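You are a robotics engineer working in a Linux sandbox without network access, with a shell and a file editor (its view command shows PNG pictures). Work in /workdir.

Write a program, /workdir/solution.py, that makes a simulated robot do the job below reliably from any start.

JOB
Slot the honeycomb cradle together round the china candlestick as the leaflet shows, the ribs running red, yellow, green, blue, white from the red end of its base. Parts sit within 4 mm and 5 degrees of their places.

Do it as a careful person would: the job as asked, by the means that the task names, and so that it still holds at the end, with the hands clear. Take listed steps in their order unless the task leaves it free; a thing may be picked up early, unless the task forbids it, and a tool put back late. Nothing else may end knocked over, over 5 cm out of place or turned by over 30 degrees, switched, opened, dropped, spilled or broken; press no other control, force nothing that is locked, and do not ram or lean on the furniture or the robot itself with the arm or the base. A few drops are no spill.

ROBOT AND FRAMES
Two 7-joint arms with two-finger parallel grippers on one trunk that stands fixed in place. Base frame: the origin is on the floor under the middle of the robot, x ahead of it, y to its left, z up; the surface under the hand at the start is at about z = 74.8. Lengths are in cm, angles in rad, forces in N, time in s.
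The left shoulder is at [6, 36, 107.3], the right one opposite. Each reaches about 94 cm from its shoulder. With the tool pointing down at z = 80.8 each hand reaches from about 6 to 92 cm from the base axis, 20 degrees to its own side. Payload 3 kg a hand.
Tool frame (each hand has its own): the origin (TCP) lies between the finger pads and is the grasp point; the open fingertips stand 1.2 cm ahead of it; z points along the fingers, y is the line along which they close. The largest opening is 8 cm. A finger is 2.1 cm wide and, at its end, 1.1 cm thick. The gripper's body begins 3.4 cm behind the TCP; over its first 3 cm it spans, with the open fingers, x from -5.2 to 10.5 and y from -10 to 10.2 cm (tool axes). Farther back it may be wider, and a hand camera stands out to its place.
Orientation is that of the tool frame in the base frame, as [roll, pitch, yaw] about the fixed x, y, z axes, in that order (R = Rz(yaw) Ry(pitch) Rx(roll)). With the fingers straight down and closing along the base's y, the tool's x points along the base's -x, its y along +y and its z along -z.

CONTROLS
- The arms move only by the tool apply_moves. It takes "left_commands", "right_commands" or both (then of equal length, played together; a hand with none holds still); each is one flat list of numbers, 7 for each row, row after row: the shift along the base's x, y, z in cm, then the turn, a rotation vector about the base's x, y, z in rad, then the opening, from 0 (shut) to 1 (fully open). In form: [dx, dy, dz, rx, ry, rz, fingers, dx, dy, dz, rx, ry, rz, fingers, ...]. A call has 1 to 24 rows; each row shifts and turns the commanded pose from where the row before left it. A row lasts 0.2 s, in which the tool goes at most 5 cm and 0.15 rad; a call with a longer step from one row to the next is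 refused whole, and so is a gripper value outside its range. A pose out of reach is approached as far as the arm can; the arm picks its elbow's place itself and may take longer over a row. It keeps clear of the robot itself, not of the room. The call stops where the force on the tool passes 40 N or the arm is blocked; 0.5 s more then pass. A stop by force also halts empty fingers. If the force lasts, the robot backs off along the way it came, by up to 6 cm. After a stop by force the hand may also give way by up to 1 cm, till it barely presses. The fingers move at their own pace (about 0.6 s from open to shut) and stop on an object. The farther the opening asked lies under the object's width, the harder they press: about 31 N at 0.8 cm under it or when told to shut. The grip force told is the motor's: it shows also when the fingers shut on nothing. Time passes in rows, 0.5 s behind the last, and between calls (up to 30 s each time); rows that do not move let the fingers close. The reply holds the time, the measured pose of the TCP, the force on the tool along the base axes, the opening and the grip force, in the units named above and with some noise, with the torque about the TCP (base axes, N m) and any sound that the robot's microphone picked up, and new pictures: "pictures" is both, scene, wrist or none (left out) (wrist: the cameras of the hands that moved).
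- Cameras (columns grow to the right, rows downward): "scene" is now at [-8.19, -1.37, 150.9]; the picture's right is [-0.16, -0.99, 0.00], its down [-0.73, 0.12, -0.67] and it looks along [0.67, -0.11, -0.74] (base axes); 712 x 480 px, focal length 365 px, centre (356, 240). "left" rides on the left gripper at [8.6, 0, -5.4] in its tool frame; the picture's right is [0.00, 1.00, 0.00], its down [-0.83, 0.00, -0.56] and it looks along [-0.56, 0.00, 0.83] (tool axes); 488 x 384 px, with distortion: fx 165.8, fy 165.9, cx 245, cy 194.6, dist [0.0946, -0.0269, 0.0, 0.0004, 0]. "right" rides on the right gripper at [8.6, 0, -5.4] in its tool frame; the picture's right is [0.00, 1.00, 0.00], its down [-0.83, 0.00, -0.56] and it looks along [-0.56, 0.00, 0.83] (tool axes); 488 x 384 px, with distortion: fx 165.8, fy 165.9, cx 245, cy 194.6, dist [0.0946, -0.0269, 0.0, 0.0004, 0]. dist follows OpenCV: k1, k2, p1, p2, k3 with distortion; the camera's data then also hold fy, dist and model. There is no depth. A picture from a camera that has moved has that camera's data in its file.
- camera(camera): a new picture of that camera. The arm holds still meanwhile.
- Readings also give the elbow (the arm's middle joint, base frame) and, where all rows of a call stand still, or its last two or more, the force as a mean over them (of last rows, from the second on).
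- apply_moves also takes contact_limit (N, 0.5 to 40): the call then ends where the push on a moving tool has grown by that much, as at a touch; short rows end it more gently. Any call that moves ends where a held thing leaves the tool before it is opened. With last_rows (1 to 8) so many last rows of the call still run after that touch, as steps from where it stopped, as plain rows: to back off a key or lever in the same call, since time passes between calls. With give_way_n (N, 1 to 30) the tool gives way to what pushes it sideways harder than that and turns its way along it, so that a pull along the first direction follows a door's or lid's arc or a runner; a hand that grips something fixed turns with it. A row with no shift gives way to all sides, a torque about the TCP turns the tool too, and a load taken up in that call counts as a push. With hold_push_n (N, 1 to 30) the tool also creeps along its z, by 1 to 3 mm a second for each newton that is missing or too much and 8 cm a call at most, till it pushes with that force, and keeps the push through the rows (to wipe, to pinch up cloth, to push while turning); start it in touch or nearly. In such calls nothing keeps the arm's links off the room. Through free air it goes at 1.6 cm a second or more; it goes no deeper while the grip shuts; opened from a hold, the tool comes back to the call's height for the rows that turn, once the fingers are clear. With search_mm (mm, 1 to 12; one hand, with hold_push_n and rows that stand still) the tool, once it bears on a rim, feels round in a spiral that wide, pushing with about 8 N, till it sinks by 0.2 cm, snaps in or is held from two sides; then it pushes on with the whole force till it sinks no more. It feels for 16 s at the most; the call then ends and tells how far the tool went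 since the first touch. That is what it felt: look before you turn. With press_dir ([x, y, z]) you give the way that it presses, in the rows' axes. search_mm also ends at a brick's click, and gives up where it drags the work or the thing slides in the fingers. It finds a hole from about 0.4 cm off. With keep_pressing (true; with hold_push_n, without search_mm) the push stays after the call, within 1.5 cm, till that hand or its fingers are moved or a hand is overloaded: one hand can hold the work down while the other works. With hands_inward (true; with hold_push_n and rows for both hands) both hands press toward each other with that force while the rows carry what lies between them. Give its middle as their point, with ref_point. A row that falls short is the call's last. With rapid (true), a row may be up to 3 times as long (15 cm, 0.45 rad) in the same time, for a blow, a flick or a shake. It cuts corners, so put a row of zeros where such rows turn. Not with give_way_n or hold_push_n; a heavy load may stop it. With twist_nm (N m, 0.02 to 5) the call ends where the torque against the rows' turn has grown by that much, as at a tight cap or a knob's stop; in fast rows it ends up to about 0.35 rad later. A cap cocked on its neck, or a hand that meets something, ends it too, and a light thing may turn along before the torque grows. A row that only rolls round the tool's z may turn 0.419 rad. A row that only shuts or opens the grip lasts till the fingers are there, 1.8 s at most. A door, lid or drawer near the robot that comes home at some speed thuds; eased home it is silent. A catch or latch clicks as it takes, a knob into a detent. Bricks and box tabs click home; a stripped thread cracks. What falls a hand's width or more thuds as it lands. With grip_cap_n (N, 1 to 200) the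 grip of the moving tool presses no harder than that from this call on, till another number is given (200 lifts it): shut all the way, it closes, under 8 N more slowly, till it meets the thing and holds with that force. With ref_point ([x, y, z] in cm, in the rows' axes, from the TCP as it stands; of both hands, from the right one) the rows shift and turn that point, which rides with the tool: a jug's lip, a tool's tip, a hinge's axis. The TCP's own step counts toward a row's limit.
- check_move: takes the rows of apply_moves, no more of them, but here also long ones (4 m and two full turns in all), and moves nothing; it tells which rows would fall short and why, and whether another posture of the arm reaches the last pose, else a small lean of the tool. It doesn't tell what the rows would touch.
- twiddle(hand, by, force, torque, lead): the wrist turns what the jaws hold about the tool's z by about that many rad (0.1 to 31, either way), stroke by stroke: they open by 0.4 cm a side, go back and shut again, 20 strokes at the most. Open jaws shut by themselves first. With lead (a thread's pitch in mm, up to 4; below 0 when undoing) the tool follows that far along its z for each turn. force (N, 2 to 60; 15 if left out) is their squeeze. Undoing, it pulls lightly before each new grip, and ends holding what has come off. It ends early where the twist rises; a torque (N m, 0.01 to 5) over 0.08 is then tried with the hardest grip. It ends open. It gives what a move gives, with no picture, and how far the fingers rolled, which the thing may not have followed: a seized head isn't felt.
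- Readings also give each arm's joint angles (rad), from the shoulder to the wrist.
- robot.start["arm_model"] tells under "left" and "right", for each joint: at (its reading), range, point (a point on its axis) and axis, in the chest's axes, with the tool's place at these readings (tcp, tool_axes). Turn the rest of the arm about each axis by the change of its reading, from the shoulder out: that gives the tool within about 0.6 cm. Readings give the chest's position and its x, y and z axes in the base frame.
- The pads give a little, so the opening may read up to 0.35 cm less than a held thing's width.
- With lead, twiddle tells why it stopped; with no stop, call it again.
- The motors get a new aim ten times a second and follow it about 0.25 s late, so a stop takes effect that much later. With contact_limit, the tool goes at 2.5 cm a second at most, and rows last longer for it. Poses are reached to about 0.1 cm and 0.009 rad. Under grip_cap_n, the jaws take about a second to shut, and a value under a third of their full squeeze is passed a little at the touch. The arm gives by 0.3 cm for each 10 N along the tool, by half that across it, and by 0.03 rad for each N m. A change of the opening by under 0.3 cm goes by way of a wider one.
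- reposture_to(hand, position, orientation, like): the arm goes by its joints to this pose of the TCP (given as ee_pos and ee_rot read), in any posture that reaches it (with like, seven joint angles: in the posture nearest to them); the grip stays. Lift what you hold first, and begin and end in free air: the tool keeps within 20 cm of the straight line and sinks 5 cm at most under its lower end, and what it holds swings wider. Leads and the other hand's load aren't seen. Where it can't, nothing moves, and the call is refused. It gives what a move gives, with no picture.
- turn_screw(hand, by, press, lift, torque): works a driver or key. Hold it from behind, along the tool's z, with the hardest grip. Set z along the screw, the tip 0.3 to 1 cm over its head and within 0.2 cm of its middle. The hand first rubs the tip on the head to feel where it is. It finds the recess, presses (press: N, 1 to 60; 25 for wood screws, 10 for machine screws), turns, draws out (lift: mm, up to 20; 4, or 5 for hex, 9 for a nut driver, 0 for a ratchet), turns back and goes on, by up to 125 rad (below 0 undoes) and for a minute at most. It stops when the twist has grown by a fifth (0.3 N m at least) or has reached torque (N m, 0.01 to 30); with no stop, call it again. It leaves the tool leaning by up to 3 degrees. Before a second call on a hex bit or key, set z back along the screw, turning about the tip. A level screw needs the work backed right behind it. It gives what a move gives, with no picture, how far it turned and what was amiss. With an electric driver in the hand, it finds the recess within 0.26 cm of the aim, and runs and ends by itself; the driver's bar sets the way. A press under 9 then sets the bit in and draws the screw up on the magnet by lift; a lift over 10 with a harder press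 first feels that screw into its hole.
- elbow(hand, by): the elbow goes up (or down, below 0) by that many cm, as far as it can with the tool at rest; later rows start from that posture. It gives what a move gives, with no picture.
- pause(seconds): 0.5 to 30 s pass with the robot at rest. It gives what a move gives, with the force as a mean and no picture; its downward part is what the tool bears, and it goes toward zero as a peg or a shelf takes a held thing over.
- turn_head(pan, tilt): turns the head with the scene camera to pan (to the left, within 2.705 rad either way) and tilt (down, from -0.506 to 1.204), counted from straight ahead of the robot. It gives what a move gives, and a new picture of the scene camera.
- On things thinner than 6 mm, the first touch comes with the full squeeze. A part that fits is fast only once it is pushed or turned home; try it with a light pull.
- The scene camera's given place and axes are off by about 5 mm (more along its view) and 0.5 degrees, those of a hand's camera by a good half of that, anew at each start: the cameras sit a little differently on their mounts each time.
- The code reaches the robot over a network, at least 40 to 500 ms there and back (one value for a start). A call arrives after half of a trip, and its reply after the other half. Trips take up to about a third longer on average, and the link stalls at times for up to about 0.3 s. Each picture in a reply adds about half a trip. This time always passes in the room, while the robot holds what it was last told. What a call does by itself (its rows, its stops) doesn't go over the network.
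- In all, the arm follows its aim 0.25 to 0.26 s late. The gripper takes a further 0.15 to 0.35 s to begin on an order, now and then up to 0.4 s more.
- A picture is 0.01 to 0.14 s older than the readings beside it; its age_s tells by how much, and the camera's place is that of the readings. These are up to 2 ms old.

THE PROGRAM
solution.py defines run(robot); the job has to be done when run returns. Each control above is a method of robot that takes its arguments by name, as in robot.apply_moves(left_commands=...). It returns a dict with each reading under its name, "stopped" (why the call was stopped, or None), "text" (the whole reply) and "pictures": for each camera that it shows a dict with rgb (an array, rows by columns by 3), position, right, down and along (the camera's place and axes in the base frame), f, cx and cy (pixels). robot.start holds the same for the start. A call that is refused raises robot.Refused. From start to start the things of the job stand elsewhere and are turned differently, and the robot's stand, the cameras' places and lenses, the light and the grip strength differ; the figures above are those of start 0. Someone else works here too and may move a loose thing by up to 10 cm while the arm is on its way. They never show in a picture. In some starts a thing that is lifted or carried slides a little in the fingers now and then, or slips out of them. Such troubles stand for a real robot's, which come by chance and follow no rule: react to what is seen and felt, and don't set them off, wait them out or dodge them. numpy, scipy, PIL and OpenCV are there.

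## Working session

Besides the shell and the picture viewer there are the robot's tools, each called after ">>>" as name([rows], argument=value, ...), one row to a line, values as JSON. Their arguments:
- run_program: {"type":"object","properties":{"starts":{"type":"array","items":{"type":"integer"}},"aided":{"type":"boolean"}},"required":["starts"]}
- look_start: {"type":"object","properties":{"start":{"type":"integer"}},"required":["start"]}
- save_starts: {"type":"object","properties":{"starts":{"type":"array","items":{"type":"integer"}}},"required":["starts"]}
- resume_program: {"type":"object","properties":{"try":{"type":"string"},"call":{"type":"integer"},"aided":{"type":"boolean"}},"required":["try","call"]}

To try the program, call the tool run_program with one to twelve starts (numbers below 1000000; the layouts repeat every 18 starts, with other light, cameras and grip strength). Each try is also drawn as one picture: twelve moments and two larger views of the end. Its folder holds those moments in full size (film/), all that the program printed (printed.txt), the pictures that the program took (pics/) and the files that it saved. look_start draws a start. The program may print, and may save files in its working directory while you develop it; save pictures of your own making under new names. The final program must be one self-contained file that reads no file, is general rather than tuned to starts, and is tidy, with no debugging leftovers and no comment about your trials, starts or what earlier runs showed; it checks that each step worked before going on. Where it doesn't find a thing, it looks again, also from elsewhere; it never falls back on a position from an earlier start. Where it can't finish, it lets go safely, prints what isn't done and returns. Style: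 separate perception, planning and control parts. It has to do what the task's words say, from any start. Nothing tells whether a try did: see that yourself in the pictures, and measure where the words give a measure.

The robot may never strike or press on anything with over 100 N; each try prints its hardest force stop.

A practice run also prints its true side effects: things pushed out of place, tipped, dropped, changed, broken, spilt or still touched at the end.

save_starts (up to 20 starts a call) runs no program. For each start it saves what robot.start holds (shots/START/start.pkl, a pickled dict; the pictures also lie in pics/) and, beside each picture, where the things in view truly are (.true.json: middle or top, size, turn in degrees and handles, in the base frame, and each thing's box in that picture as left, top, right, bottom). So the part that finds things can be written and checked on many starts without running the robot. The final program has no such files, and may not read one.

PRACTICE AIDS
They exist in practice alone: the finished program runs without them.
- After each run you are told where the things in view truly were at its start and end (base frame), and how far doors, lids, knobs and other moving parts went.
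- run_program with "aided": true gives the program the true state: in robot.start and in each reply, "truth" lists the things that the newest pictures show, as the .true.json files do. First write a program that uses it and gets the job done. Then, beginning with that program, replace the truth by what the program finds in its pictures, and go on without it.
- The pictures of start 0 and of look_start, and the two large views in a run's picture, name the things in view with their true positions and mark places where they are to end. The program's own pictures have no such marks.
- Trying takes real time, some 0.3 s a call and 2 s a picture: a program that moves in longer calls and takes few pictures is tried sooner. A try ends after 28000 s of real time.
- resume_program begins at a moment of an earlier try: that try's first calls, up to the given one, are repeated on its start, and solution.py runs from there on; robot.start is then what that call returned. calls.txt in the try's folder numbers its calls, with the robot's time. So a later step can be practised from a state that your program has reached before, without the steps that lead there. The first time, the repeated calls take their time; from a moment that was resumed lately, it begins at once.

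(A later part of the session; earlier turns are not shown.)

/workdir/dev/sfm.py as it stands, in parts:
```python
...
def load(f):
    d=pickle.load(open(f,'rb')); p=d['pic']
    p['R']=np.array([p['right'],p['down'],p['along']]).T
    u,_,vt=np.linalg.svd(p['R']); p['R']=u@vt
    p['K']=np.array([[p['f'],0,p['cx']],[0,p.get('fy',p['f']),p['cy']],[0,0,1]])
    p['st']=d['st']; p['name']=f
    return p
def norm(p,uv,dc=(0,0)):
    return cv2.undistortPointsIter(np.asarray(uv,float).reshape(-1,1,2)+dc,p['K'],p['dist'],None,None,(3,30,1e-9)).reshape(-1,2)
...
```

View /workdir/runs/005_start13/film.png

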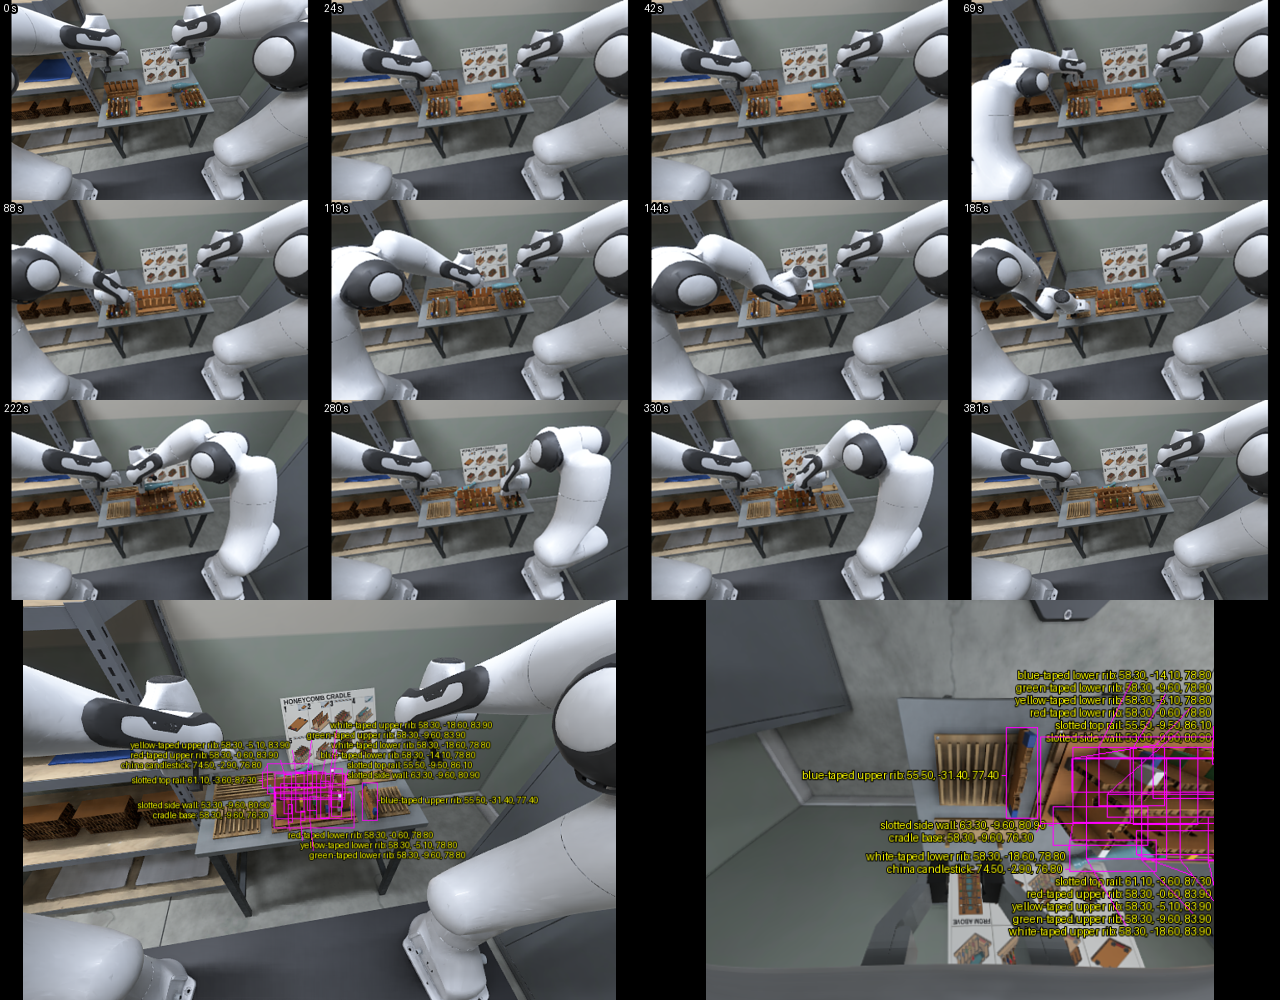

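```bash
cd /workdir; for s in 13 17 10; do echo "#### $s"; grep -A24 "===== rail" runs/005_start$s/printed.txt | cut -c1-200| sed 's/q \[[^]]*\]//' | grep -v -e clear -e lift; done
```

```text
#### 13
===== rail
 340.8 l pre [69.4 19.5 81. ] err [-0.17 -0.15 -0.04] [0.003 0.    0.003] F [0.1, 0.9, 0.9] [0.02, -0.01, -0.03] w 1.81 0.0   []
 343.4 l down [69.4 19.5 77.5] err [ 0.05 -0.02  0.46] [ 0.002 -0.011  0.005] F [-2.08, 1.01, 8.03] [-0.03, -0.2, 0.02] w 1.79 0.1   []
 344.9 l grip [69.4 19.5 77.5] err [0.07 0.   0.47] [ 0.002 -0.013 -0.002] F [-1.9, 0.68, 8.11] [-0.03, -0.18, 0.05] w 0.91 43.1   []
   truth ([69.5, 22.4, 76.6], -90.0, 0)
 350.1 l hover [61.1 -6.5 90.4] err [-0.04  0.08  0.1 ] [ 0.004 -0.002 -0.002] F [-0.2, 0.2, 0.5] [-0.02, 0.01, 0.01] w 0.9 42.9   []
   expect [61.06 -9.42 89.59] truth ([61.1, -3.6, 89.2], -90.0, 1)
 352.8 l insert [61.1 -6.5 87.4] err [-0.04  0.01  1.26] [ 0.004 -0.002  0.   ] F [0.5, 0.0, 1.7] [-0.03, -0.07, 0.02] w 0.9 42.5  STOP stopped in row 7 (left han
 355.2 l grip [61.06 -6.49 88.66] err [ 0.    0.   -0.01] [ 0.004 -0.002  0.   ] F [-0.06, -0.1, 0.4] [0.0, 0.0, 0.0] w 1.79 0.1   []
   target [61.1 -9.5 86.5] truth ([61.0, -3.6, 87.3], -90.0, 0)
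===== rail
 360.8 l pre [72.5 19.5 81. ] err [ 0.07 -0.01 -0.03] [ 0.002 -0.002 -0.002] F [0.1, -0.8, 0.2] [0.01, -0.02, -0.01] w 1.79 0.0   []
 363.4 l down [72.5 19.5 77.5] err [-0.08  0.01 -0.04] [ 0.002 -0.002 -0.002] F [0.06, 0.16, 0.08] [0.01, 0.02, -0.03] w 1.79 0.0   []
 364.7 l grip [72.5 19.5 77.5] err [-0.08  0.01 -0.04] [ 0.004 -0.002  0.   ] F [-0.04, 0.2, 0.06] [0.0, 0.01, -0.01] w 0.87 42.4   []
   truth ([72.4, 16.5, 76.6], -90.0, 0)
 370.1 l hover [55.5 -6.5 90.4] err [-0.19 -0.01 -0.11] [ 0.002 -0.002 -0.002] F [0.4, 0.0, -1.1] [-0.03, -0.01, 0.01] w 0.87 43.3   []
   expect [55.31 -9.51 89.38] truth ([55.3, -9.5, 89.4], -90.0, 0)
 373.0 l insert [55.5 -6.5 87.4] err [ 0.08 -0.03  0.29] [ 0.004 -0.002  0.   ] F [0.6, 0.4, 0.7] [0.01, 0.01, -0.03] w 0.87 43.0  STOP stopped in row 7 (left han
 374.9 l grip [55.58 -6.53 87.69] err [0.   0.   0.01] [ 0.004 -0.002  0.   ] F [-0.09, 0.03, 0.44] [-0.01, -0.02, 0.01] w 1.79 0.1   []
   target [55.5 -9.5 86.5] truth ([55.5, -9.5, 86.1], -90.0, 0)
 380.6 l  [ 50.3  20.5 101. ] err [-0.12  0.19 -0.03] [-0.001  0.003  0.004] F [0.4, 0.1, 0.3] [0.0, 0.01, 0.02] w 1.79 0.0   []
#### 17
===== rail
 270.5 l pre [69.3 29.5 81. ] err [-0.19 -0.01 -0.19] [-0.002  0.011 -0.005] F [1.1, 0.1, 0.4] [-0.02, 0.02, -0.01] w 1.82 0.1   []
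 272.4 l down [69.3 29.5 77.5] err [ 0.07 -0.01  0.49] [-0.002 -0.006 -0.004] F [-2.66, 0.67, 11.13] [0.0, -0.32, 0.05] w 1.79 0.1   []
 273.5 l grip [69.3 29.5 77.5] err [ 0.12 -0.01  0.48] [-0.002 -0.002 -0.004] F [-0.54, 0.78, 10.52] [0.0, -0.25, 0.02] w 0.93 27.2   []
   truth ([69.4, 26.5, 76.6], -90.0, 0)
 277.7 l hover [61.1  3.5 90.4] err [ 0.03  0.17 -0.03] [-0.002  0.013 -0.006] F [-0.3, -1.2, 0.1] [0.0, -0.03, -0.01] w 0.93 26.5   []
   expect [61.1   0.67 89.48] truth ([61.1, 0.7, 89.0], -90.0, 1)
 279.9 l insert [61.1  3.5 87.4] err [ 0.06 -0.04  0.27] [ 0.     0.011 -0.004] F [-1.48, -0.12, 5.87] [0.03, -0.01, 0.01] w 0.93 27.2   []
 281.6 l grip [61.1  3.5 87.4] err [ 0.06 -0.03  0.28] [ 0.     0.013 -0.004] F [-0.35, -0.2, 0.7] [0.01, -0.04, 0.03] w 1.81 0.1   []
   target [61.1  0.5 86.5] truth ([61.2, 0.5, 86.1], -91.0, 0)
===== rail
 286.2 l pre [72.4 29.5 81. ] err [ 0.01  0.01 -0.09] [ 0.     0.013 -0.004] F [0.8, 0.8, -0.2] [-0.02, -0.02, 0.02] w 1.81 0.0   []
 288.1 l down [72.4 29.5 77.5] err [-0.04  0.02 -0.02] [ 0.     0.013 -0.004] F [0.0, 0.06, -0.16] [-0.05, -0.01, 0.01] w 1.81 0.0   []
 289.2 l grip [72.4 29.5 77.5] err [-0.04  0.02 -0.02] [ 0.     0.013 -0.004] F [0.07, -0.05, -0.21] [-0.01, 0.03, 0.03] w 0.9 27.2   []
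   truth ([72.4, 26.5, 76.6], -90.0, 0)
 293.6 l hover [55.5  3.5 90.4] err [ 0.02 -0.06 -0.12] [ 0.     0.013 -0.004] F [-0.3, -0.9, 0.3] [-0.02, -0.02, 0.01] w 0.91 26.7   []
   expect [55.5   0.44 89.38] truth ([55.5, 0.5, 89.4], -90.0, 0)
 295.8 l insert [55.5  3.5 87.4] err [ 0.04 -0.05  0.22] [ 0.002  0.013 -0.002] F [-0.88, -0.08, 4.55] [0.09, 0.02, 0.04] w 0.91 27.0   []
 297.5 l grip [55.5  3.5 87.4] err [ 0.04 -0.06  0.22] [ 0.     0.013 -0.004] F [0.16, -0.08, 0.24] [-0.01, -0.01, 0.02] w 1.84 0.0   []
   target [55.5  0.5 86.5] truth ([55.6, 0.5, 86.1], -90.0, 0)
 302.1 l  [ 50.3  30.5 101. ] err [-0.01  0.04  0.06] [-0.016 -0.005  0.002] F [0.4, 0.2, 0.5] [0.0, 0.0, -0.02] w 1.84 0.1   []
#### 10
===== rail
 321.8 l pre [74.3 29.5 81. ] err [-0.16 -0.3   0.32] [-0.004  0.018  0.001] F [-0.5, -0.3, -1.4] [-0.02, -0.02, 0.03] w 1.82 0.0   []
 324.1 l down [74.3 29.5 77.5] err [0.11 0.14 0.47] [ 0.004 -0.016  0.   ] F [-2.67, -1.48, 10.83] [-0.03, -0.34, 0.0] w 1.79 0.1   []
 325.6 l grip [74.3 29.5 77.5] err [0.15 0.15 0.46] [ 0.002 -0.013 -0.002] F [-1.98, -1.17, 10.63] [-0.06, -0.25, 0.01] w 0.92 33.1   []
   truth ([74.5, 26.5, 76.7], -90.0, 1)
 330.6 l hover [66.1  3.5 90.4] err [ 0.24  0.22 -0.34] [-0.    -0.002 -0.002] F [-0.4, -0.2, 0.0] [0.0, 0.02, -0.04] w 0.92 33.0   []
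   expect [66.34  0.72 89.16] truth ([66.3, 0.6, 88.7], -90.0, 1)
 333.5 l insert [66.1  3.5 87.4] err [-0.14  0.16  0.27] [ 0.002 -0.002  0.001] F [0.64, -0.31, 2.85] [-0.01, 0.03, 0.07] w 0.91 33.1   []
 335.3 l grip [66.1  3.5 87.4] err [-0.17  0.12  0.26] [ 0.003 -0.002  0.001] F [0.6, -0.4, 3.06] [0.02, 0.06, 0.01] w 1.81 0.0   []
   target [66.1  0.5 86.5] truth ([66.0, 0.4, 86.1], -90.0, 0)
===== rail
 340.6 l pre [77.4 29.5 81. ] err [-0.18  0.08  0.23] [ 0.003 -0.002  0.001] F [-0.8, 0.0, 0.4] [-0.05, 0.0, 0.01] w 1.81 0.0   []
 342.9 l down [77.4 29.5 77.5] err [-0.13  0.08  0.27] [ 0.003 -0.002  0.001] F [0.48, -0.35, 0.08] [-0.01, 0.01, 0.03] w 1.81 0.1   []
 344.3 l grip [77.4 29.5 77.5] err [-0.11  0.07  0.29] [ 0.002 -0.004  0.   ] F [0.35, 0.0, 0.24] [-0.03, -0.02, -0.01] w 0.92 33.0   []
   truth ([77.3, 26.5, 76.6], -90.0, 1)
 349.6 l hover [60.5  3.5 90.4] err [-0.26 -0.08 -0.11] [ 0.002 -0.002  0.001] F [0.0, 0.0, -1.3] [0.0, -0.01, 0.0] w 0.92 33.1   []
   expect [60.25  0.42 89.38] truth ([60.3, 0.4, 89.1], -90.0, 1)
 352.5 l insert [60.5  3.5 87.4] err [-0.09  0.05  0.29] [ 0.003 -0.002  0.001] F [-0.71, -0.25, 1.92] [0.03, 0.04, 0.01] w 0.92 32.9   []
 354.2 l grip [60.5  3.5 87.4] err [-0.07  0.04  0.28] [0.003 0.001 0.001] F [-0.6, 0.17, 2.75] [-0.01, 0.09, -0.04] w 1.84 0.2   []
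   target [60.5  0.5 86.5] truth ([60.5, 0.5, 86.1], -90.0, 0)
 359.6 l  [ 55.3  30.5 101. ] err [-0.07 -0.22  0.16] [-0.006 -0.002  0.007] F [0.2, -0.5, 0.7] [0.02, -0.02, 0.01] w 1.82 0.1   []
```

```bash
cd /workdir; for s in 13 17 10; do echo "#### $s"; grep -e "=====" -e expect -e insert -e target runs/005_start$s/printed.txt | cut -c1-170| sed 's/q \[[^]]*\]//; s/stopped in row.*//' | head -28; done; cat dev/show.py
```

```text
#### 13
===== wall
   expect [63.24 -9.61 84.11] truth ([63.2, -9.5, 83.8], -90.0, 0)
  58.8 l insert [63.3  -7.25 84.9 ] err [ 0.07 -0.02  0.19] [ 0.002 -0.002 -0.002] F [-0.43, 0.17, 2.7] [0.02, -0.02, -0.03] w 0.9 42.8 q [ 0.5  0.8  0.2  1.5 -0.2  0.9 -
   target [63.3 -9.5 81. ] truth ([63.3, -9.4, 80.9], -90.0, 0)
===== wall
   expect [53.37 -9.32 84.  ] truth ([53.3, -9.4, 84.0], -90.0, 0)
  79.1 l insert [53.3  -7.25 84.9 ] err [0.06 0.   0.02] [ 0.002 -0.004 -0.002] F [0.1, 0.1, -0.18] [0.04, 0.01, -0.02] w 0.9 42.6  
   target [53.3 -9.5 81. ] truth ([53.4, -9.6, 80.9], -90.0, 0)
===== red-taped lower
   expect [58.49 -0.49 88.8 ] truth ([58.4, -0.5, 88.9], 0.0, 0)
 101.7 l insert [55.  -0.5 82.4] err [0.19 0.03 0.56] [-0.004  0.003  0.   ] F [-1.03, -0.05, 8.65] [-0.01, 0.01, 0.0] w 0.92 42.9  
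   target [58.3 -0.5 78.9] truth ([58.4, -0.5, 78.8], 0.0, 0)
===== yellow-taped lower
   expect [58.26 -4.85 88.92] truth ([58.3, -4.8, 88.9], 0.0, 0)
 123.0 l insert [55.  -5.  82.4] err [0.03 0.11 2.57] [-0.004  0.005  0.   ] F [-0.1, -0.3, -1.0] [-0.02, 0.01, -0.01] w 0.92 43.3  
   target [58.3 -5.  78.9] truth ([58.4, -4.9, 78.8], 0.0, 0)
===== green-taped lower
   expect [58.41 -9.57 88.89] truth ([58.5, -9.6, 88.9], 0.0, 0)
 147.3 l insert [51.4 -9.5 80.5] err [ 0.08 -0.02  6.67] [ 0.007 -0.002  0.005] F [-0.2, 0.0, -0.7] [0.04, 0.02, 0.01] w 0.9 43.2  S
   target [58.3 -9.5 78.9] truth ([59.0, -9.4, 80.8], 0.0, 0)
===== blue-taped lower
   expect [ 57.98 -14.06  88.95] truth ([58.1, -14.0, 88.3], 0.0, 1)
 170.8 l insert [ 51.4 -14.   80.5] err [-0.04  0.09  0.5 ] [ 0.001 -0.005  0.001] F [0.0, 0.3, 0.6] [0.02, -0.01, 0.02] w 0.9 42.6 
   target [ 58.3 -14.   78.9] truth ([58.4, -13.9, 78.8], 0.0, 0)
===== white-taped lower
   expect [ 58.27 -18.58  88.78] truth ([58.2, -18.6, 88.8], 0.0, 1)
 194.2 l insert [ 51.4 -18.5  80.5] err [ 0.03 -0.14  0.18] [ 0.005 -0.011  0.004] F [-0.44, 0.93, 4.63] [0.11, -0.16, 0.09] w 0.91 42.6 q [ 0.8  0.8  0.1  1.7 -0.7  0.6 
   target [ 58.3 -18.5  78.9] truth ([58.3, -18.6, 78.8], 0.0, 0)
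#### 17
===== wall
   expect [63.13  0.47 84.03] truth ([63.1, 0.6, 83.7], -90.0, 0)
  44.6 l insert [63.3   2.75 84.9 ] err [-0.08 -0.05  0.19] [-0.    -0.002 -0.002] F [-0.68, 0.2, 2.68] [0.0, 0.0, -0.02] w 0.92 27.1 q [ 0.4  0.6  0.1  1.8 -0.1  0.8 -1.
   target [63.3  0.5 81. ] truth ([63.2, 0.6, 80.9], -90.0, 0)
===== wall
   expect [53.38  0.56 83.97] truth ([53.4, 0.7, 83.9], -90.0, 0)
  60.6 l insert [53.3   2.75 84.9 ] err [ 0.03 -0.01  0.05] [ 0.002 -0.002 -0.002] F [0.09, -0.16, -0.04] [0.02, 0.05, -0.01] w 0.92 27.2 q [ 0.5  0.4  0.1  2.1 -0.1  0.6
   target [53.3  0.5 81. ] truth ([53.3, 0.6, 80.9], -90.0, 0)
===== red-taped lower
   expect [58.34  9.46 88.91] truth ([58.3, 9.5, 88.9], 0.0, 1)
  78.7 l insert [55.   9.5 82.4] err [ 0.16 -0.01  0.54] [-0.007 -0.002 -0.004] F [-0.7, 0.3, -0.4] [-0.04, -0.01, -0.01] w 0.91 26.8  STOP
   target [58.3  9.5 78.9] truth ([58.3, 9.5, 78.8], 0.0, 0)
===== yellow-taped lower
   expect [58.24  4.97 89.01] truth ([58.2, 5.0, 89.0], 0.0, 0)
  96.2 l insert [55.   5.  82.4] err [-0.05 -0.03  0.52] [-0.014 -0.002 -0.004] F [0.5, 0.0, 0.2] [-0.05, 0.0, 0.0] w 0.98 26.5  STO
   target [58.3  5.  78.9] truth ([58.3, 4.9, 78.8], 0.0, 0)
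===== green-taped lower
   expect [58.28  0.41 88.88] truth ([58.3, 0.4, 88.9], 0.0, 0)
 116.0 l insert [51.4  0.5 80.5] err [ 0.08 -0.04  5.75] [ 0.01  -0.002  0.002] F [0.0, -0.4, 1.4] [-0.04, -0.03, -0.01] w 0.96 27.3 q [ 0.5  0.4  0.1  2.2 -0.9  0.4 -1.7
   target [58.3  0.5 78.9] truth ([58.3, 0.5, 78.8], 0.0, 0)
===== blue-taped lower
   expect [58.32 -3.95 88.85] truth ([58.3, -3.9, 88.1], 0.0, 1)
 133.5 l insert [51.4 -4.  80.5] err [0.15 0.01 5.79] [ 0.013 -0.002  0.   ] F [-0.1, -0.1, 0.8] [-0.01, -0.05, -0.04] w 0.92 27.1  
   target [58.3 -4.  78.9] truth ([58.3, -4.0, 78.8], 0.0, 0)
===== white-taped lower
   expect [58.22 -8.46 88.99] truth ([58.2, -8.5, 89.0], 0.0, 1)
 150.5 l insert [51.4 -8.5 80.5] err [0.07 0.03 5.73] [ 0.012 -0.005  0.003] F [0.1, 0.5, 2.0] [-0.01, -0.02, -0.04] w 0.93 27.1  ST
   target [58.3 -8.5 78.9] truth ([58.3, -8.6, 78.8], 0.0, 0)
#### 10
===== wall
   expect [68.15  0.39 84.04] truth ([68.1, 0.5, 83.8], -90.0, 0)
  53.9 l insert [68.3   2.75 84.9 ] err [0.09 0.08 0.16] [-0.002 -0.006 -0.002] F [-0.26, -0.18, 3.49] [0.11, 0.03, 0.0] w 0.92 32.8 q [ 0.3  0.8  0.2  1.5 -0.2  0.9 -1. 
   target [68.3  0.5 81. ] truth ([68.4, 0.6, 80.9], -90.0, 0)
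===== wall
   expect [58.43  0.37 84.06] truth ([58.4, 0.5, 84.1], -90.0, 0)
  73.0 l insert [58.3   2.75 84.9 ] err [ 0.03 -0.09 -0.13] [-0.004 -0.004 -0.002] F [-0.05, 0.13, -0.12] [0.02, 0.03, 0.02] w 0.91 32.8 q [ 0.4  0.5  0.2  2.  -0.2  0.7 
   target [58.3  0.5 81. ] truth ([58.3, 0.5, 80.9], -90.0, 0)
===== red-taped lower
   expect [63.63  9.35 89.31] truth ([63.6, 9.4, 89.1], 0.0, 1)
  94.3 l insert [60.   9.5 82.4] err [-0.09 -0.04  0.54] [-0.016 -0.003 -0.001] F [1.4, -0.3, 0.5] [-0.07, 0.0, 0.0] w 0.94 32.9  ST
   target [63.3  9.5 78.9] truth ([63.2, 9.5, 78.8], 0.0, 0)
===== yellow-taped lower
   expect [63.31  5.04 88.94] truth ([63.3, 5.1, 88.9], 0.0, 0)
 114.8 l insert [60.   5.  82.4] err [0.04 0.1  0.46] [-0.025 -0.003 -0.002] F [-0.75, -1.95, 9.18] [-0.03, 0.0, -0.02] w 0.97 33.0 
   target [63.3  5.  78.9] truth ([63.3, 5.0, 78.8], 0.0, 0)
===== green-taped lower
   expect [63.27  0.76 88.73] truth ([63.4, 0.8, 88.8], 0.0, 1)
 137.9 l insert [56.4  0.5 80.5] err [ 0.05 -0.05  5.74] [0.019 0.004 0.008] F [0.1, 0.4, 1.6] [-0.04, 0.01, 0.0] w 0.91 32.8  STOP 
   target [63.3  0.5 78.9] truth ([63.3, 0.5, 78.8], 0.0, 0)
===== blue-taped lower
   expect [63.26 -3.75 88.96] truth ([63.2, -3.7, 88.2], 0.0, 1)
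 159.4 l insert [56.4 -4.  80.5] err [ 0.07 -0.07  0.82] [ 0.013 -0.     0.003] F [-0.8, 1.2, 2.7] [-0.15, 0.0, -0.04] w 0.92 33.3  
   target [63.3 -4.  78.9] truth ([63.3, -4.0, 78.8], 0.0, 0)
===== white-taped lower
   expect [63.44 -8.3  88.87] truth ([63.5, -8.3, 89.0], 1.0, 1)
 181.4 l insert [56.4 -8.5 80.5] err [ 0.05 -0.02  0.79] [0.013 0.    0.01 ] F [-0.1, 0.0, 0.1] [-0.02, 0.02, 0.0] w 0.91 33.5  STOP
   target [63.3 -8.5 78.9] truth ([63.4, -8.5, 78.8], 1.0, 0)
import sys,pickle,cv2,numpy as np
# usage: show.py out scale cols files...   (rotates by 180)
out,sc,cols=sys.argv[1],float(sys.argv[2]),int(sys.argv[3])
ims=[]
for f in sys.argv[4:]:
    if f.endswith('.pkl'):
        d=pickle.load(open(f,'rb')); im=d['pic']['rgb'][:,:,::-1]
    else: im=cv2.imread(f)
    if im.shape[1]==488: im=im[::-1,::-1]
    im=cv2.resize(np.ascontiguousarray(im),None,fx=sc,fy=sc,interpolation=cv2.INTER_CUBIC)
    cv2.putText(im,f.split('/')[-1][:-4],(5,18),0,0.6,(0,255,255),1)
    ims.append(im)
H=max(i.shape[0] for i in ims);W=max(i.shape[1] for i in ims)
ims=[cv2.copyMakeBorder(i,0,H-i.shape[0],0,W-i.shape[1],0) for i in ims]
while len(ims)%cols: ims.append(np.zeros_like(ims[0]))
cv2.imwrite(out,np.vstack([np.hstack(ims[i:i+cols]) for i in range(0,len(ims),cols)]))
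```

```bash
cd /workdir; cat > dev/tl.py <<'E'
import sys,glob,pickle,numpy as np,re
d=sys.argv[1]
fs=sorted(glob.glob(d+'/*.pkl'),key=lambda f:int(re.search(r'/[lrs](\d+)_',f).group(1)))
last={}
for f in fs:
    o=pickle.load(open(f,'rb'))
    seen={}
    for t in o['truth'] or []:
        if sys.argv[2] in t['name']:
            seen.setdefault(t['name'],[]).append((t['centre'],t['yaw'],t['tilt']))
    s=str(seen)
    if s!=last.get(0): print(f.split('/')[-1],o['st']['time_s'],s)
    last[0]=s
E
python3 dev/tl.py runs/005_start13 rail | cut -c1-200 | head -50
```

```text
s001_start.pkl 3.9 {'slotted top rail': [([69.4, 16.5, 76.6], -90.0, 0), ([72.5, 16.5, 76.6], -90.0, 0)]}
r053_cs_after.pkl 230.1 {'slotted top rail': [([69.4, 22.4, 76.6], -90.0, 0), ([72.5, 16.5, 76.6], -90.0, 0)]}
l080_rail_held.pkl 344.9 {'slotted top rail': [([69.5, 22.4, 76.6], -90.0, 0), ([72.3, 16.5, 76.6], -90.0, 6)]}
l081_rail_hover.pkl 350.1 {'slotted top rail': [([61.1, -3.6, 89.2], -90.0, 1), ([72.5, 16.5, 76.6], -90.0, 0)]}
l082_rail_in.pkl 352.8 {'slotted top rail': [([61.1, -3.6, 87.3], -90.0, 1), ([72.5, 16.5, 76.6], -90.0, 0)]}
l083_rail_after.pkl 357.1 {'slotted top rail': [([61.0, -3.6, 87.3], -90.0, 0), ([72.5, 16.5, 76.6], -90.0, 0)]}
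l085_rail_held.pkl 364.7 {'slotted top rail': [([61.0, -3.6, 87.3], -90.0, 0), ([72.4, 16.5, 76.6], -90.0, 0)]}
l086_rail_hover.pkl 370.1 {'slotted top rail': [([61.0, -3.6, 87.3], -90.0, 0), ([55.3, -9.5, 89.4], -90.0, 0)]}
l087_rail_in.pkl 373.0 {'slotted top rail': [([61.1, -3.6, 87.3], -90.0, 0), ([55.6, -9.5, 86.8], -90.0, 0)]}
l088_rail_after.pkl 376.8 {'slotted top rail': [([61.1, -3.6, 87.3], -90.0, 0), ([55.5, -9.5, 86.1], -90.0, 0)]}
```

```bash
cd /workdir; ls runs/005_start13/film runs/005_start13/*cs_*; python3 dev/show.py v/a.png 0.9 4 runs/005_start13/r*cs_{held,hover,in,after}.pkl runs/005_start5/r*cs_{held,hover,in,after}.pkl runs/005_start17/r*cs_{held,hover,in,after}.pkl
```

```text
runs/005_start13/r049_cs_pre.pkl
runs/005_start13/r050_cs_held.pkl
runs/005_start13/r051_cs_hover.pkl
runs/005_start13/r052_cs_in.pkl
runs/005_start13/r053_cs_after.pkl

runs/005_start13/film:
00_0s.png
01_24s.png
02_42s.png
03_69s.png
04_88s.png
05_119s.png
06_144s.png
07_185s.png
08_222s.png
09_280s.png
10_330s.png
11_381s.png
```

View /workdir/v/a.png

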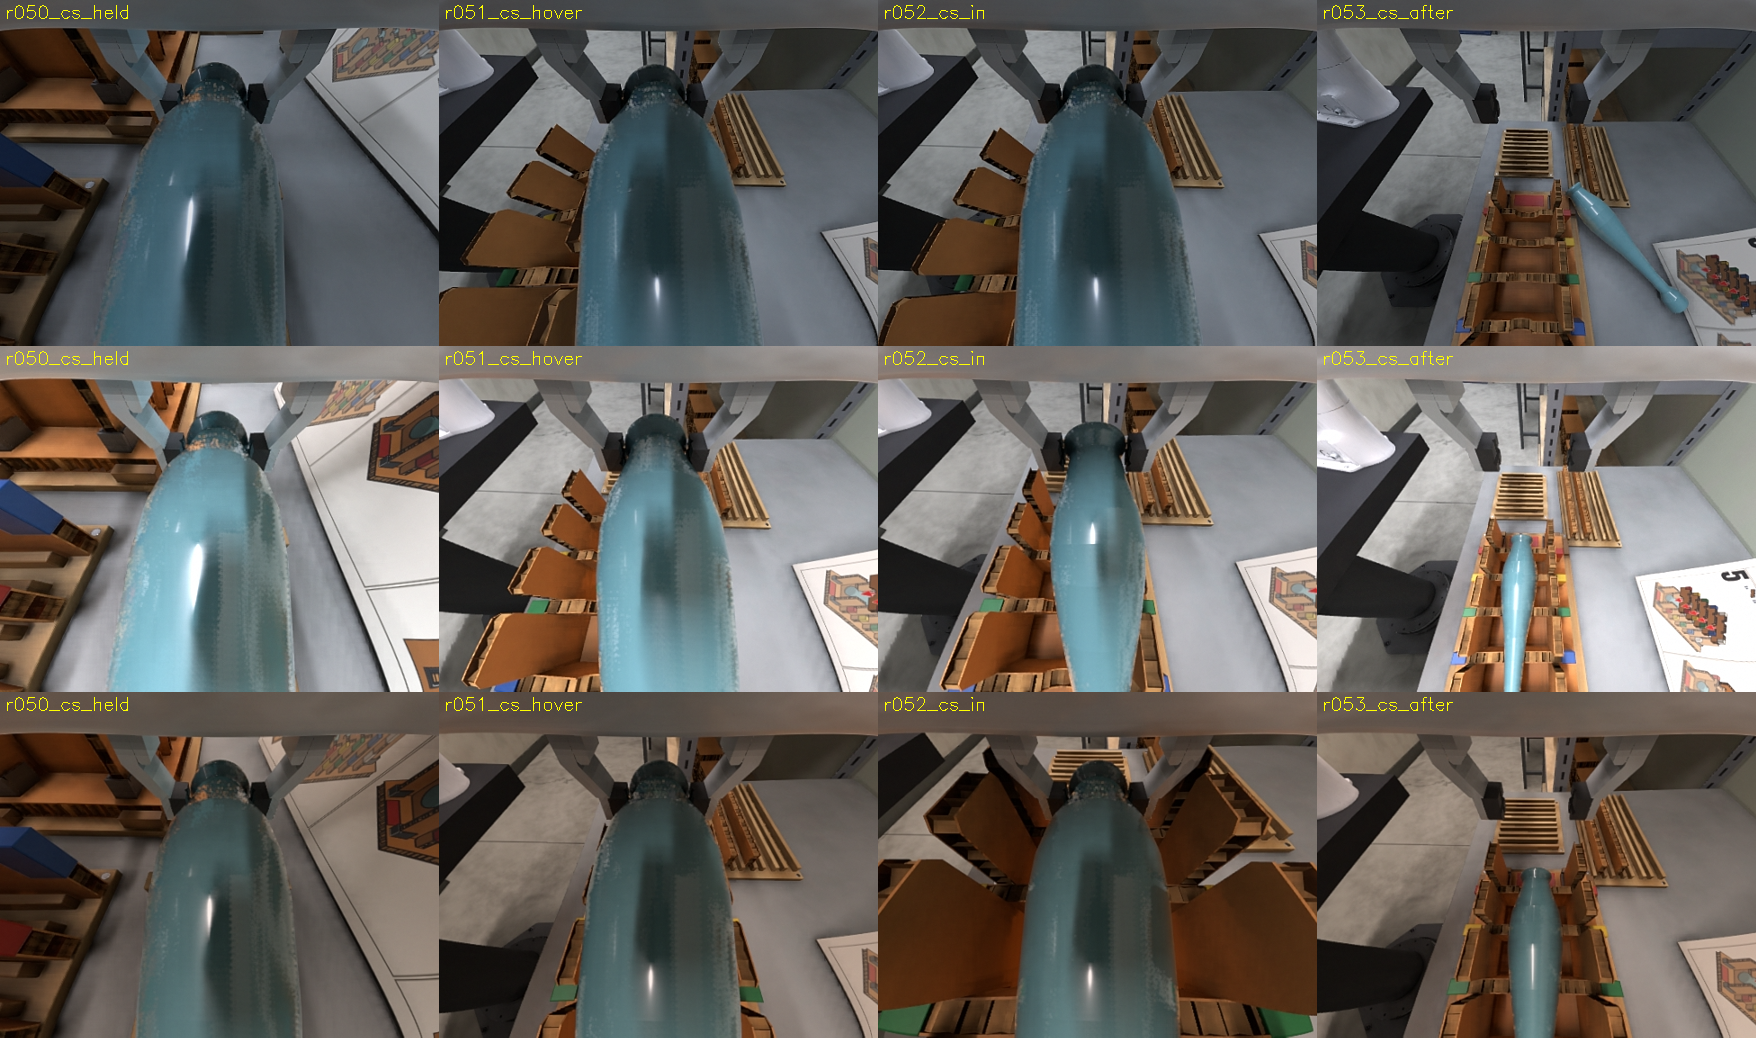

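```bash
cd /workdir; cat > dev/lib2.py <<'E'
import numpy as np, pickle, json
from scipy.spatial.transform import Rotation as Rot
np.set_printoptions(suppress=True,linewidth=200)
DOWN=np.array([[-1,0,0],[0,1,0],[0,0,-1.]])
def rz(a): return Rot.from_euler('z',a,degrees=True).as_matrix()
def ry(a): return Rot.from_euler('y',a,degrees=True).as_matrix()
def rx(a): return Rot.from_euler('x',a,degrees=True).as_matrix()
def T(p,R=np.eye(3)):
    M=np.eye(4);M[:3,:3]=R;M[:3,3]=p;return M
inv=np.linalg.inv
def up(M,dz): M=M.copy();M[2,3]+=dz;return M
def rv(R): return Rot.from_matrix(R).as_rotvec()
def reach(h,M):
    D=M[:3,3]-20.7*M[:3,2]-np.array([6,36 if h=='left' else -36,107.3]); a=D@M[:3,2]
    return np.hypot(np.sqrt(D@D-a*a)-8.8,a)
class Bot:
    def __init__(s,robot):
        s.r=robot; s.st=dict(robot.start); s.g={'left':1.0,'right':1.0}; s.n=0
        s.aim={h:s.pose(h) for h in s.g}; s.truth=robot.start.get('truth')
    def pose(s,h):
        return T(s.st[h+'_ee_pos'],Rot.from_euler('xyz',s.st[h+'_ee_rot']).as_matrix())
    def upd(s,o):
        s.st.update(o)
        if 'truth' in o: s.truth=o['truth']
        return o
    def rows(s,h,way,step):
        rows=[];A=s.aim[h].copy()
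        for B in way:
            d=B[:3,3]-A[:3,3]; w=rv(B[:3,:3]@A[:3,:3].T); a=np.linalg.norm(w)
            n=int(max(1,np.ceil(np.linalg.norm(d)/step),np.ceil(a/0.14)))
            m=int(min(n,a//0.012))
            if m==0 and a>0.0055: m=1
            if np.linalg.norm(d)<0.051*n: d=d*0
            for i in range(n): rows.append(list(d/n)+list(w/m if i<m else w*0)+[s.g[h]])
            A=T(A[:3,3]+d,B[:3,:3] if m else A[:3,:3])
        return rows,A
    def go(s,h,way,g=None,step=4.0,settle=0,tag='',free=True,quiet=False,**kw):
        if not isinstance(way,list): way=[way]
        if g is not None: s.g[h]=g/8
        rows,A=s.rows(h,way,step); rows+=[[0]*6+[s.g[h]]]*settle
        while rows:
            o=s.upd(s.r.apply_moves(**{h+'_commands':[float(x) for r in rows[:24] for x in r]},**kw)); rows=rows[24:]
            if o['stopped']: break
        P=s.pose(h);B=way[-1]
        e=P[:3,3]-B[:3,3]; w=rv(P[:3,:3]@B[:3,:3].T)
        if not quiet: print(f"{o['time_s']:6.1f}",h[0],tag,np.round(B[:3,3],2),'err',np.round(e,2),np.round(w,3),'F',o.get(h+'_mean force',o[h+'_ft_force']),o[h+'_ft_torque'],'w',o[h+'_grip_width'],o[h+'_gripper_force'],'q',np.round(o[h+'_joint angles'],1),'STOP '+o['stopped'][:90] if o['stopped'] else '',[l for l in o['text'].split('\n') if 'sound' in l or 'short' in l or 'heard' in l])
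        e=P[:3,3]-A[:3,3]; w=rv(P[:3,:3]@A[:3,:3].T)
        if o['stopped'] or 'give_way_n' in kw or (free and np.linalg.norm(e)>0.5): A=P
        elif free and settle: A=T(A[:3,3]+0.4*e,Rot.from_rotvec(0.4*w).as_matrix()@A[:3,:3])
        s.aim[h]=A
        return o
    def grip(s,h,g,**kw):
        return s.go(h,s.aim[h],g=g,tag='grip',free=False,**kw)
    def pic(s,c,name):
        o=s.r.camera(camera=c); s.truth=o.get('truth')
        p=o['pictures'][c]; s.n+=1
        if name: pickle.dump({'pic':p,'st':{k:v for k,v in s.st.items() if k not in('pictures',)},'truth':o.get('truth')},open(f'{c[0]}{s.n:03d}_{name}.pkl','wb'))
        return p
    def find(s,name,near=None):
        L=[t for t in s.truth if name in t['name']]
        if near is not None: L.sort(key=lambda t:np.linalg.norm(np.array(t['centre'])-near))
        return L
    def tr(s,name,near=None):
        t=s.find(name,near)
        return (t[0]['centre'],t[0]['yaw'],t[0]['tilt']) if t else None
COL=['red','yellow','green','blue','white']
def pose_of(t):
    c=t['centre']; return T([c[0],c[1],t['foot_top_z'][0]],rz(t['yaw']))
def grasp(a,hh,tilt=0,flip=False):
    return T([a,0,hh],ry(-tilt)@(rz(180) if flip else np.eye(3))@DOWN)
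E
cat > dev/exp6.py <<'E'
def run(robot):
    b=Bot(robot); T0=list(b.truth)
    g=[t for t in T0 if t['name']=='green-taped lower rib'][0]['centre']
    bx,by=g[0]+1.8,g[1]-21.9
    C=T([bx,by,76.3],rz(-90))
    park={'left':T([bx-8,by+30,101],DOWN),'right':T([bx-8,by-32,101],DOWN)}
    for h in park: b.go(h,[T([b.aim[h][0,3],park[h][1,3],103],DOWN),park[h]],settle=1,tag='park')
    b.pic('scene','start')
    def transfer(h,name,P,G,Q,height,hover,lift_z,stop_above=0.0,open_w=1.8,lean=0,pre_w=1.8):
        print('=====',name)
        P1=P@T([0,0,0],rx(lean)); pick=P1@G; place=Q@G
        print('reach',reach(h,pick),reach(h,place))
        b.go(h,[up(pick,lift_z-P[2,3]),up(pick,3.5)],g=pre_w,settle=1,tag='pre')
        b.go(h,pick,step=1.0,settle=2,tag='down',free=False)
        b.grip(h,0,settle=2); b.pic(h,None)
        print('   truth',b.tr(name,pick[:3,3]))
        b.go(h,P1@T([0,0,2])@G,step=0.5,tag='lift',settle=2)
        b.go(h,[up(P@G,lift_z-P[2,3]) if not lean else P1@T([0,0,lift_z-P[2,3]])@G,up(place,lift_z-Q[2,3]),up(place,hover)],settle=1,tag='hover'); b.pic(h,None)
        exp=(b.pose(h)@inv(G)@[0,0,height/2,1])[:3]
        print('   expect',exp.round(2),'truth',b.tr(name,exp))
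        o=b.go(h,up(place,stop_above),step=0.5,contact_limit=8,settle=2,tag='insert',free=False)
        b.grip(h,open_w)
        b.go(h,up(b.aim[h],8),step=2,settle=1,tag='clear'); b.pic(h,None)
        exp=(Q@[0,0,height/2,1])[:3]
        print('   target',exp.round(2),'truth',b.tr(name,exp))
    walls=sorted([t for t in T0 if 'wall' in t['name']],key=lambda t:t['centre'][0])
    def build(cols,far=False):
        for w,side,lean in zip(walls,(5,-5),(3,9)):
            if far: transfer('left','wall',pose_of(w),grasp(-11.4,8.95),C@T([0,side,0]),9.2,3.0,86,lean=lean,pre_w=1.8 if lean<5 else 4.6)
            else: transfer('left','wall',pose_of(w),grasp(-2.25,8.95),C@T([0,side,0]),9.2,3.0,86)
        for k in cols:
            c=COL[k]; t=[t for t in T0 if t['name']==c+'-taped lower rib'][0]
            if k==cols[0]: b.go('left',[T(park['left'][:3,3],rz(-90)@DOWN)])
            transfer('left',c+'-taped lower',pose_of(t),grasp(-7.25,4.9,22,False),C@T([-9+4.5*k,0,0],rz(90)),5,10.0,87.5,0)
        b.go('left',park['left'])
    h='left'
    def probe(x,y,R,tag,z0=87.3):
        b.go(h,[T([b.aim[h][0,3],b.aim[h][1,3],z0],b.aim[h][:3,:3]),T([x,y,z0],R)],settle=1,quiet=True)
        o=b.go(h,T([x,y,78.6],R),step=0.4,contact_limit=2.5,quiet=True,free=False)
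        p=b.pose(h)[:3,3]
        print('PROBE',tag,'d',round(bx-5.5-p[0],2),'e',round(p[1]-by-13.3,2),'behind',round(85.5-p[2],2),o[h+'_ft_force'],o[h+'_ft_torque'],bool(o['stopped']))
    if abs(bx-58.3)<1 and abs(by+9.5)<1:
        build([0,4]); b.grip(h,0)
        b.go(h,T([bx-10,by,92],rz(-90)@DOWN))
        for d in (1.0,1.3,1.6,1.9,2.1,2.3,2.45,2.6,2.75,2.9,3.2,4,6,8,9.5): probe(bx-5.5-d,by+2.25,rz(-90)@DOWN,'Y')
        b.go(h,[up(b.aim[h],8),T([bx-10,by,92],DOWN)])
        for d in (1.1,1.3,1.6,2,2.5,3,3.5,4,4.5,5,5.5,6): probe(bx-5.5-d,by+2.25,DOWN,'-X')
        for e in (3,6,8.5):
            for d in (2.5,3.2,4,4.8): probe(bx-5.5-d,by+13.3+e,DOWN,'-Xe')
        b.go(h,up(b.aim[h],12))
    elif abs(bx-63.3)<1 and abs(by+9.5)<1:
        build([0,4]); b.grip(h,0)
        b.go(h,[T([bx-10,by+10,95],rz(-90)@DOWN),T([bx-10,by,92],rz(-179)@DOWN)])
        R=rz(-179.9)@DOWN
        for d in (1.1,1.3,1.6,2,2.5,3,3.5,4,5,6,7,8,9,10,10.7,11.3): probe(bx-5.5-d,by+2.25,R,'+X')
        for e in (2.5,4,6,8.5):
            for d in (2.5,3.3,4.2,6,8.5): probe(bx-5.5-d,by+13.3+e,R,'+Xe')
        b.go(h,up(b.aim[h],12))
    elif abs(bx-68.3)<1:
        build([0,1,2,3,4],far=True)
    else:
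        h='right'; t=[t for t in T0 if 'cand' in t['name']][0]
        def cs(): 
            return T(b.find('cand')[0]['centre'],rz(-90))
        b.pic('scene',None); P=cs()
        b.go(h,up(P@T([-10.2,0,0.3],rz(180)@DOWN),12),g=7)
        b.pic(h,None)
        for u in list(np.arange(-12.2,-7.9,0.4))+[-6,-4.5,-2,0,1,2,3,5,8,9,10,11,12]:
            M=P@T([u,0,0.3],rz(180)@DOWN)
            b.go(h,M,g=7,settle=1,quiet=True)
            o=b.grip(h,0,grip_cap_n=6,settle=3,quiet=True); w1=o[h+'_grip_width']
            print('WIDTH u',round(b.find('cand')[0]['centre'][1]-b.pose(h)[1,3],2),w1,o[h+'_gripper_force'],b.tr('cand'))
            b.grip(h,7,grip_cap_n=200,quiet=True)
        b.go(h,up(b.aim[h],6))
        for hh in (0.3,0.8):
          for u in (-10.8,-10.5,-10.2,-9.9,-9.6,-9.3):
            P=cs(); P[2,3]=t['centre'][2]; M=P@T([u,0,hh],rz(180)@DOWN)
            b.go(h,[up(M,5)],g=6,settle=1,quiet=True); b.go(h,M,step=1.5,settle=2,quiet=True)
            uu=round(b.find('cand')[0]['centre'][1]-b.pose(h)[1,3],2)
            o=b.grip(h,0,settle=2,quiet=True); w=o[h+'_grip_width']; f=o[h+'_gripper_force']; t1=b.tr('cand')
            o=b.go(h,up(M,2.5),step=0.7,settle=8,quiet=True)
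            print('LIFT h',hh,'u',uu,'w',w,f,t1,'->',b.tr('cand'),o[h+'_grip_width'],o.get(h+'_mean force'),o[h+'_ft_torque'])
            b.go(h,M,step=0.5,settle=1,quiet=True,free=False); b.grip(h,6,quiet=True); b.go(h,up(M,5),quiet=True)
        # error along a slow descent
        M=T([bx,by-10,100],DOWN); b.go(h,M,settle=2)
        for i in range(12): b.go(h,up(M,-0.3*(i+1)),step=0.5,settle=1,free=False,tag='slow')
        for i in range(4): b.go(h,b.aim[h],settle=3,free=False,tag='still')
E
cat dev/lib2.py dev/exp6.py > solution.py
```

```text
(no output)
```

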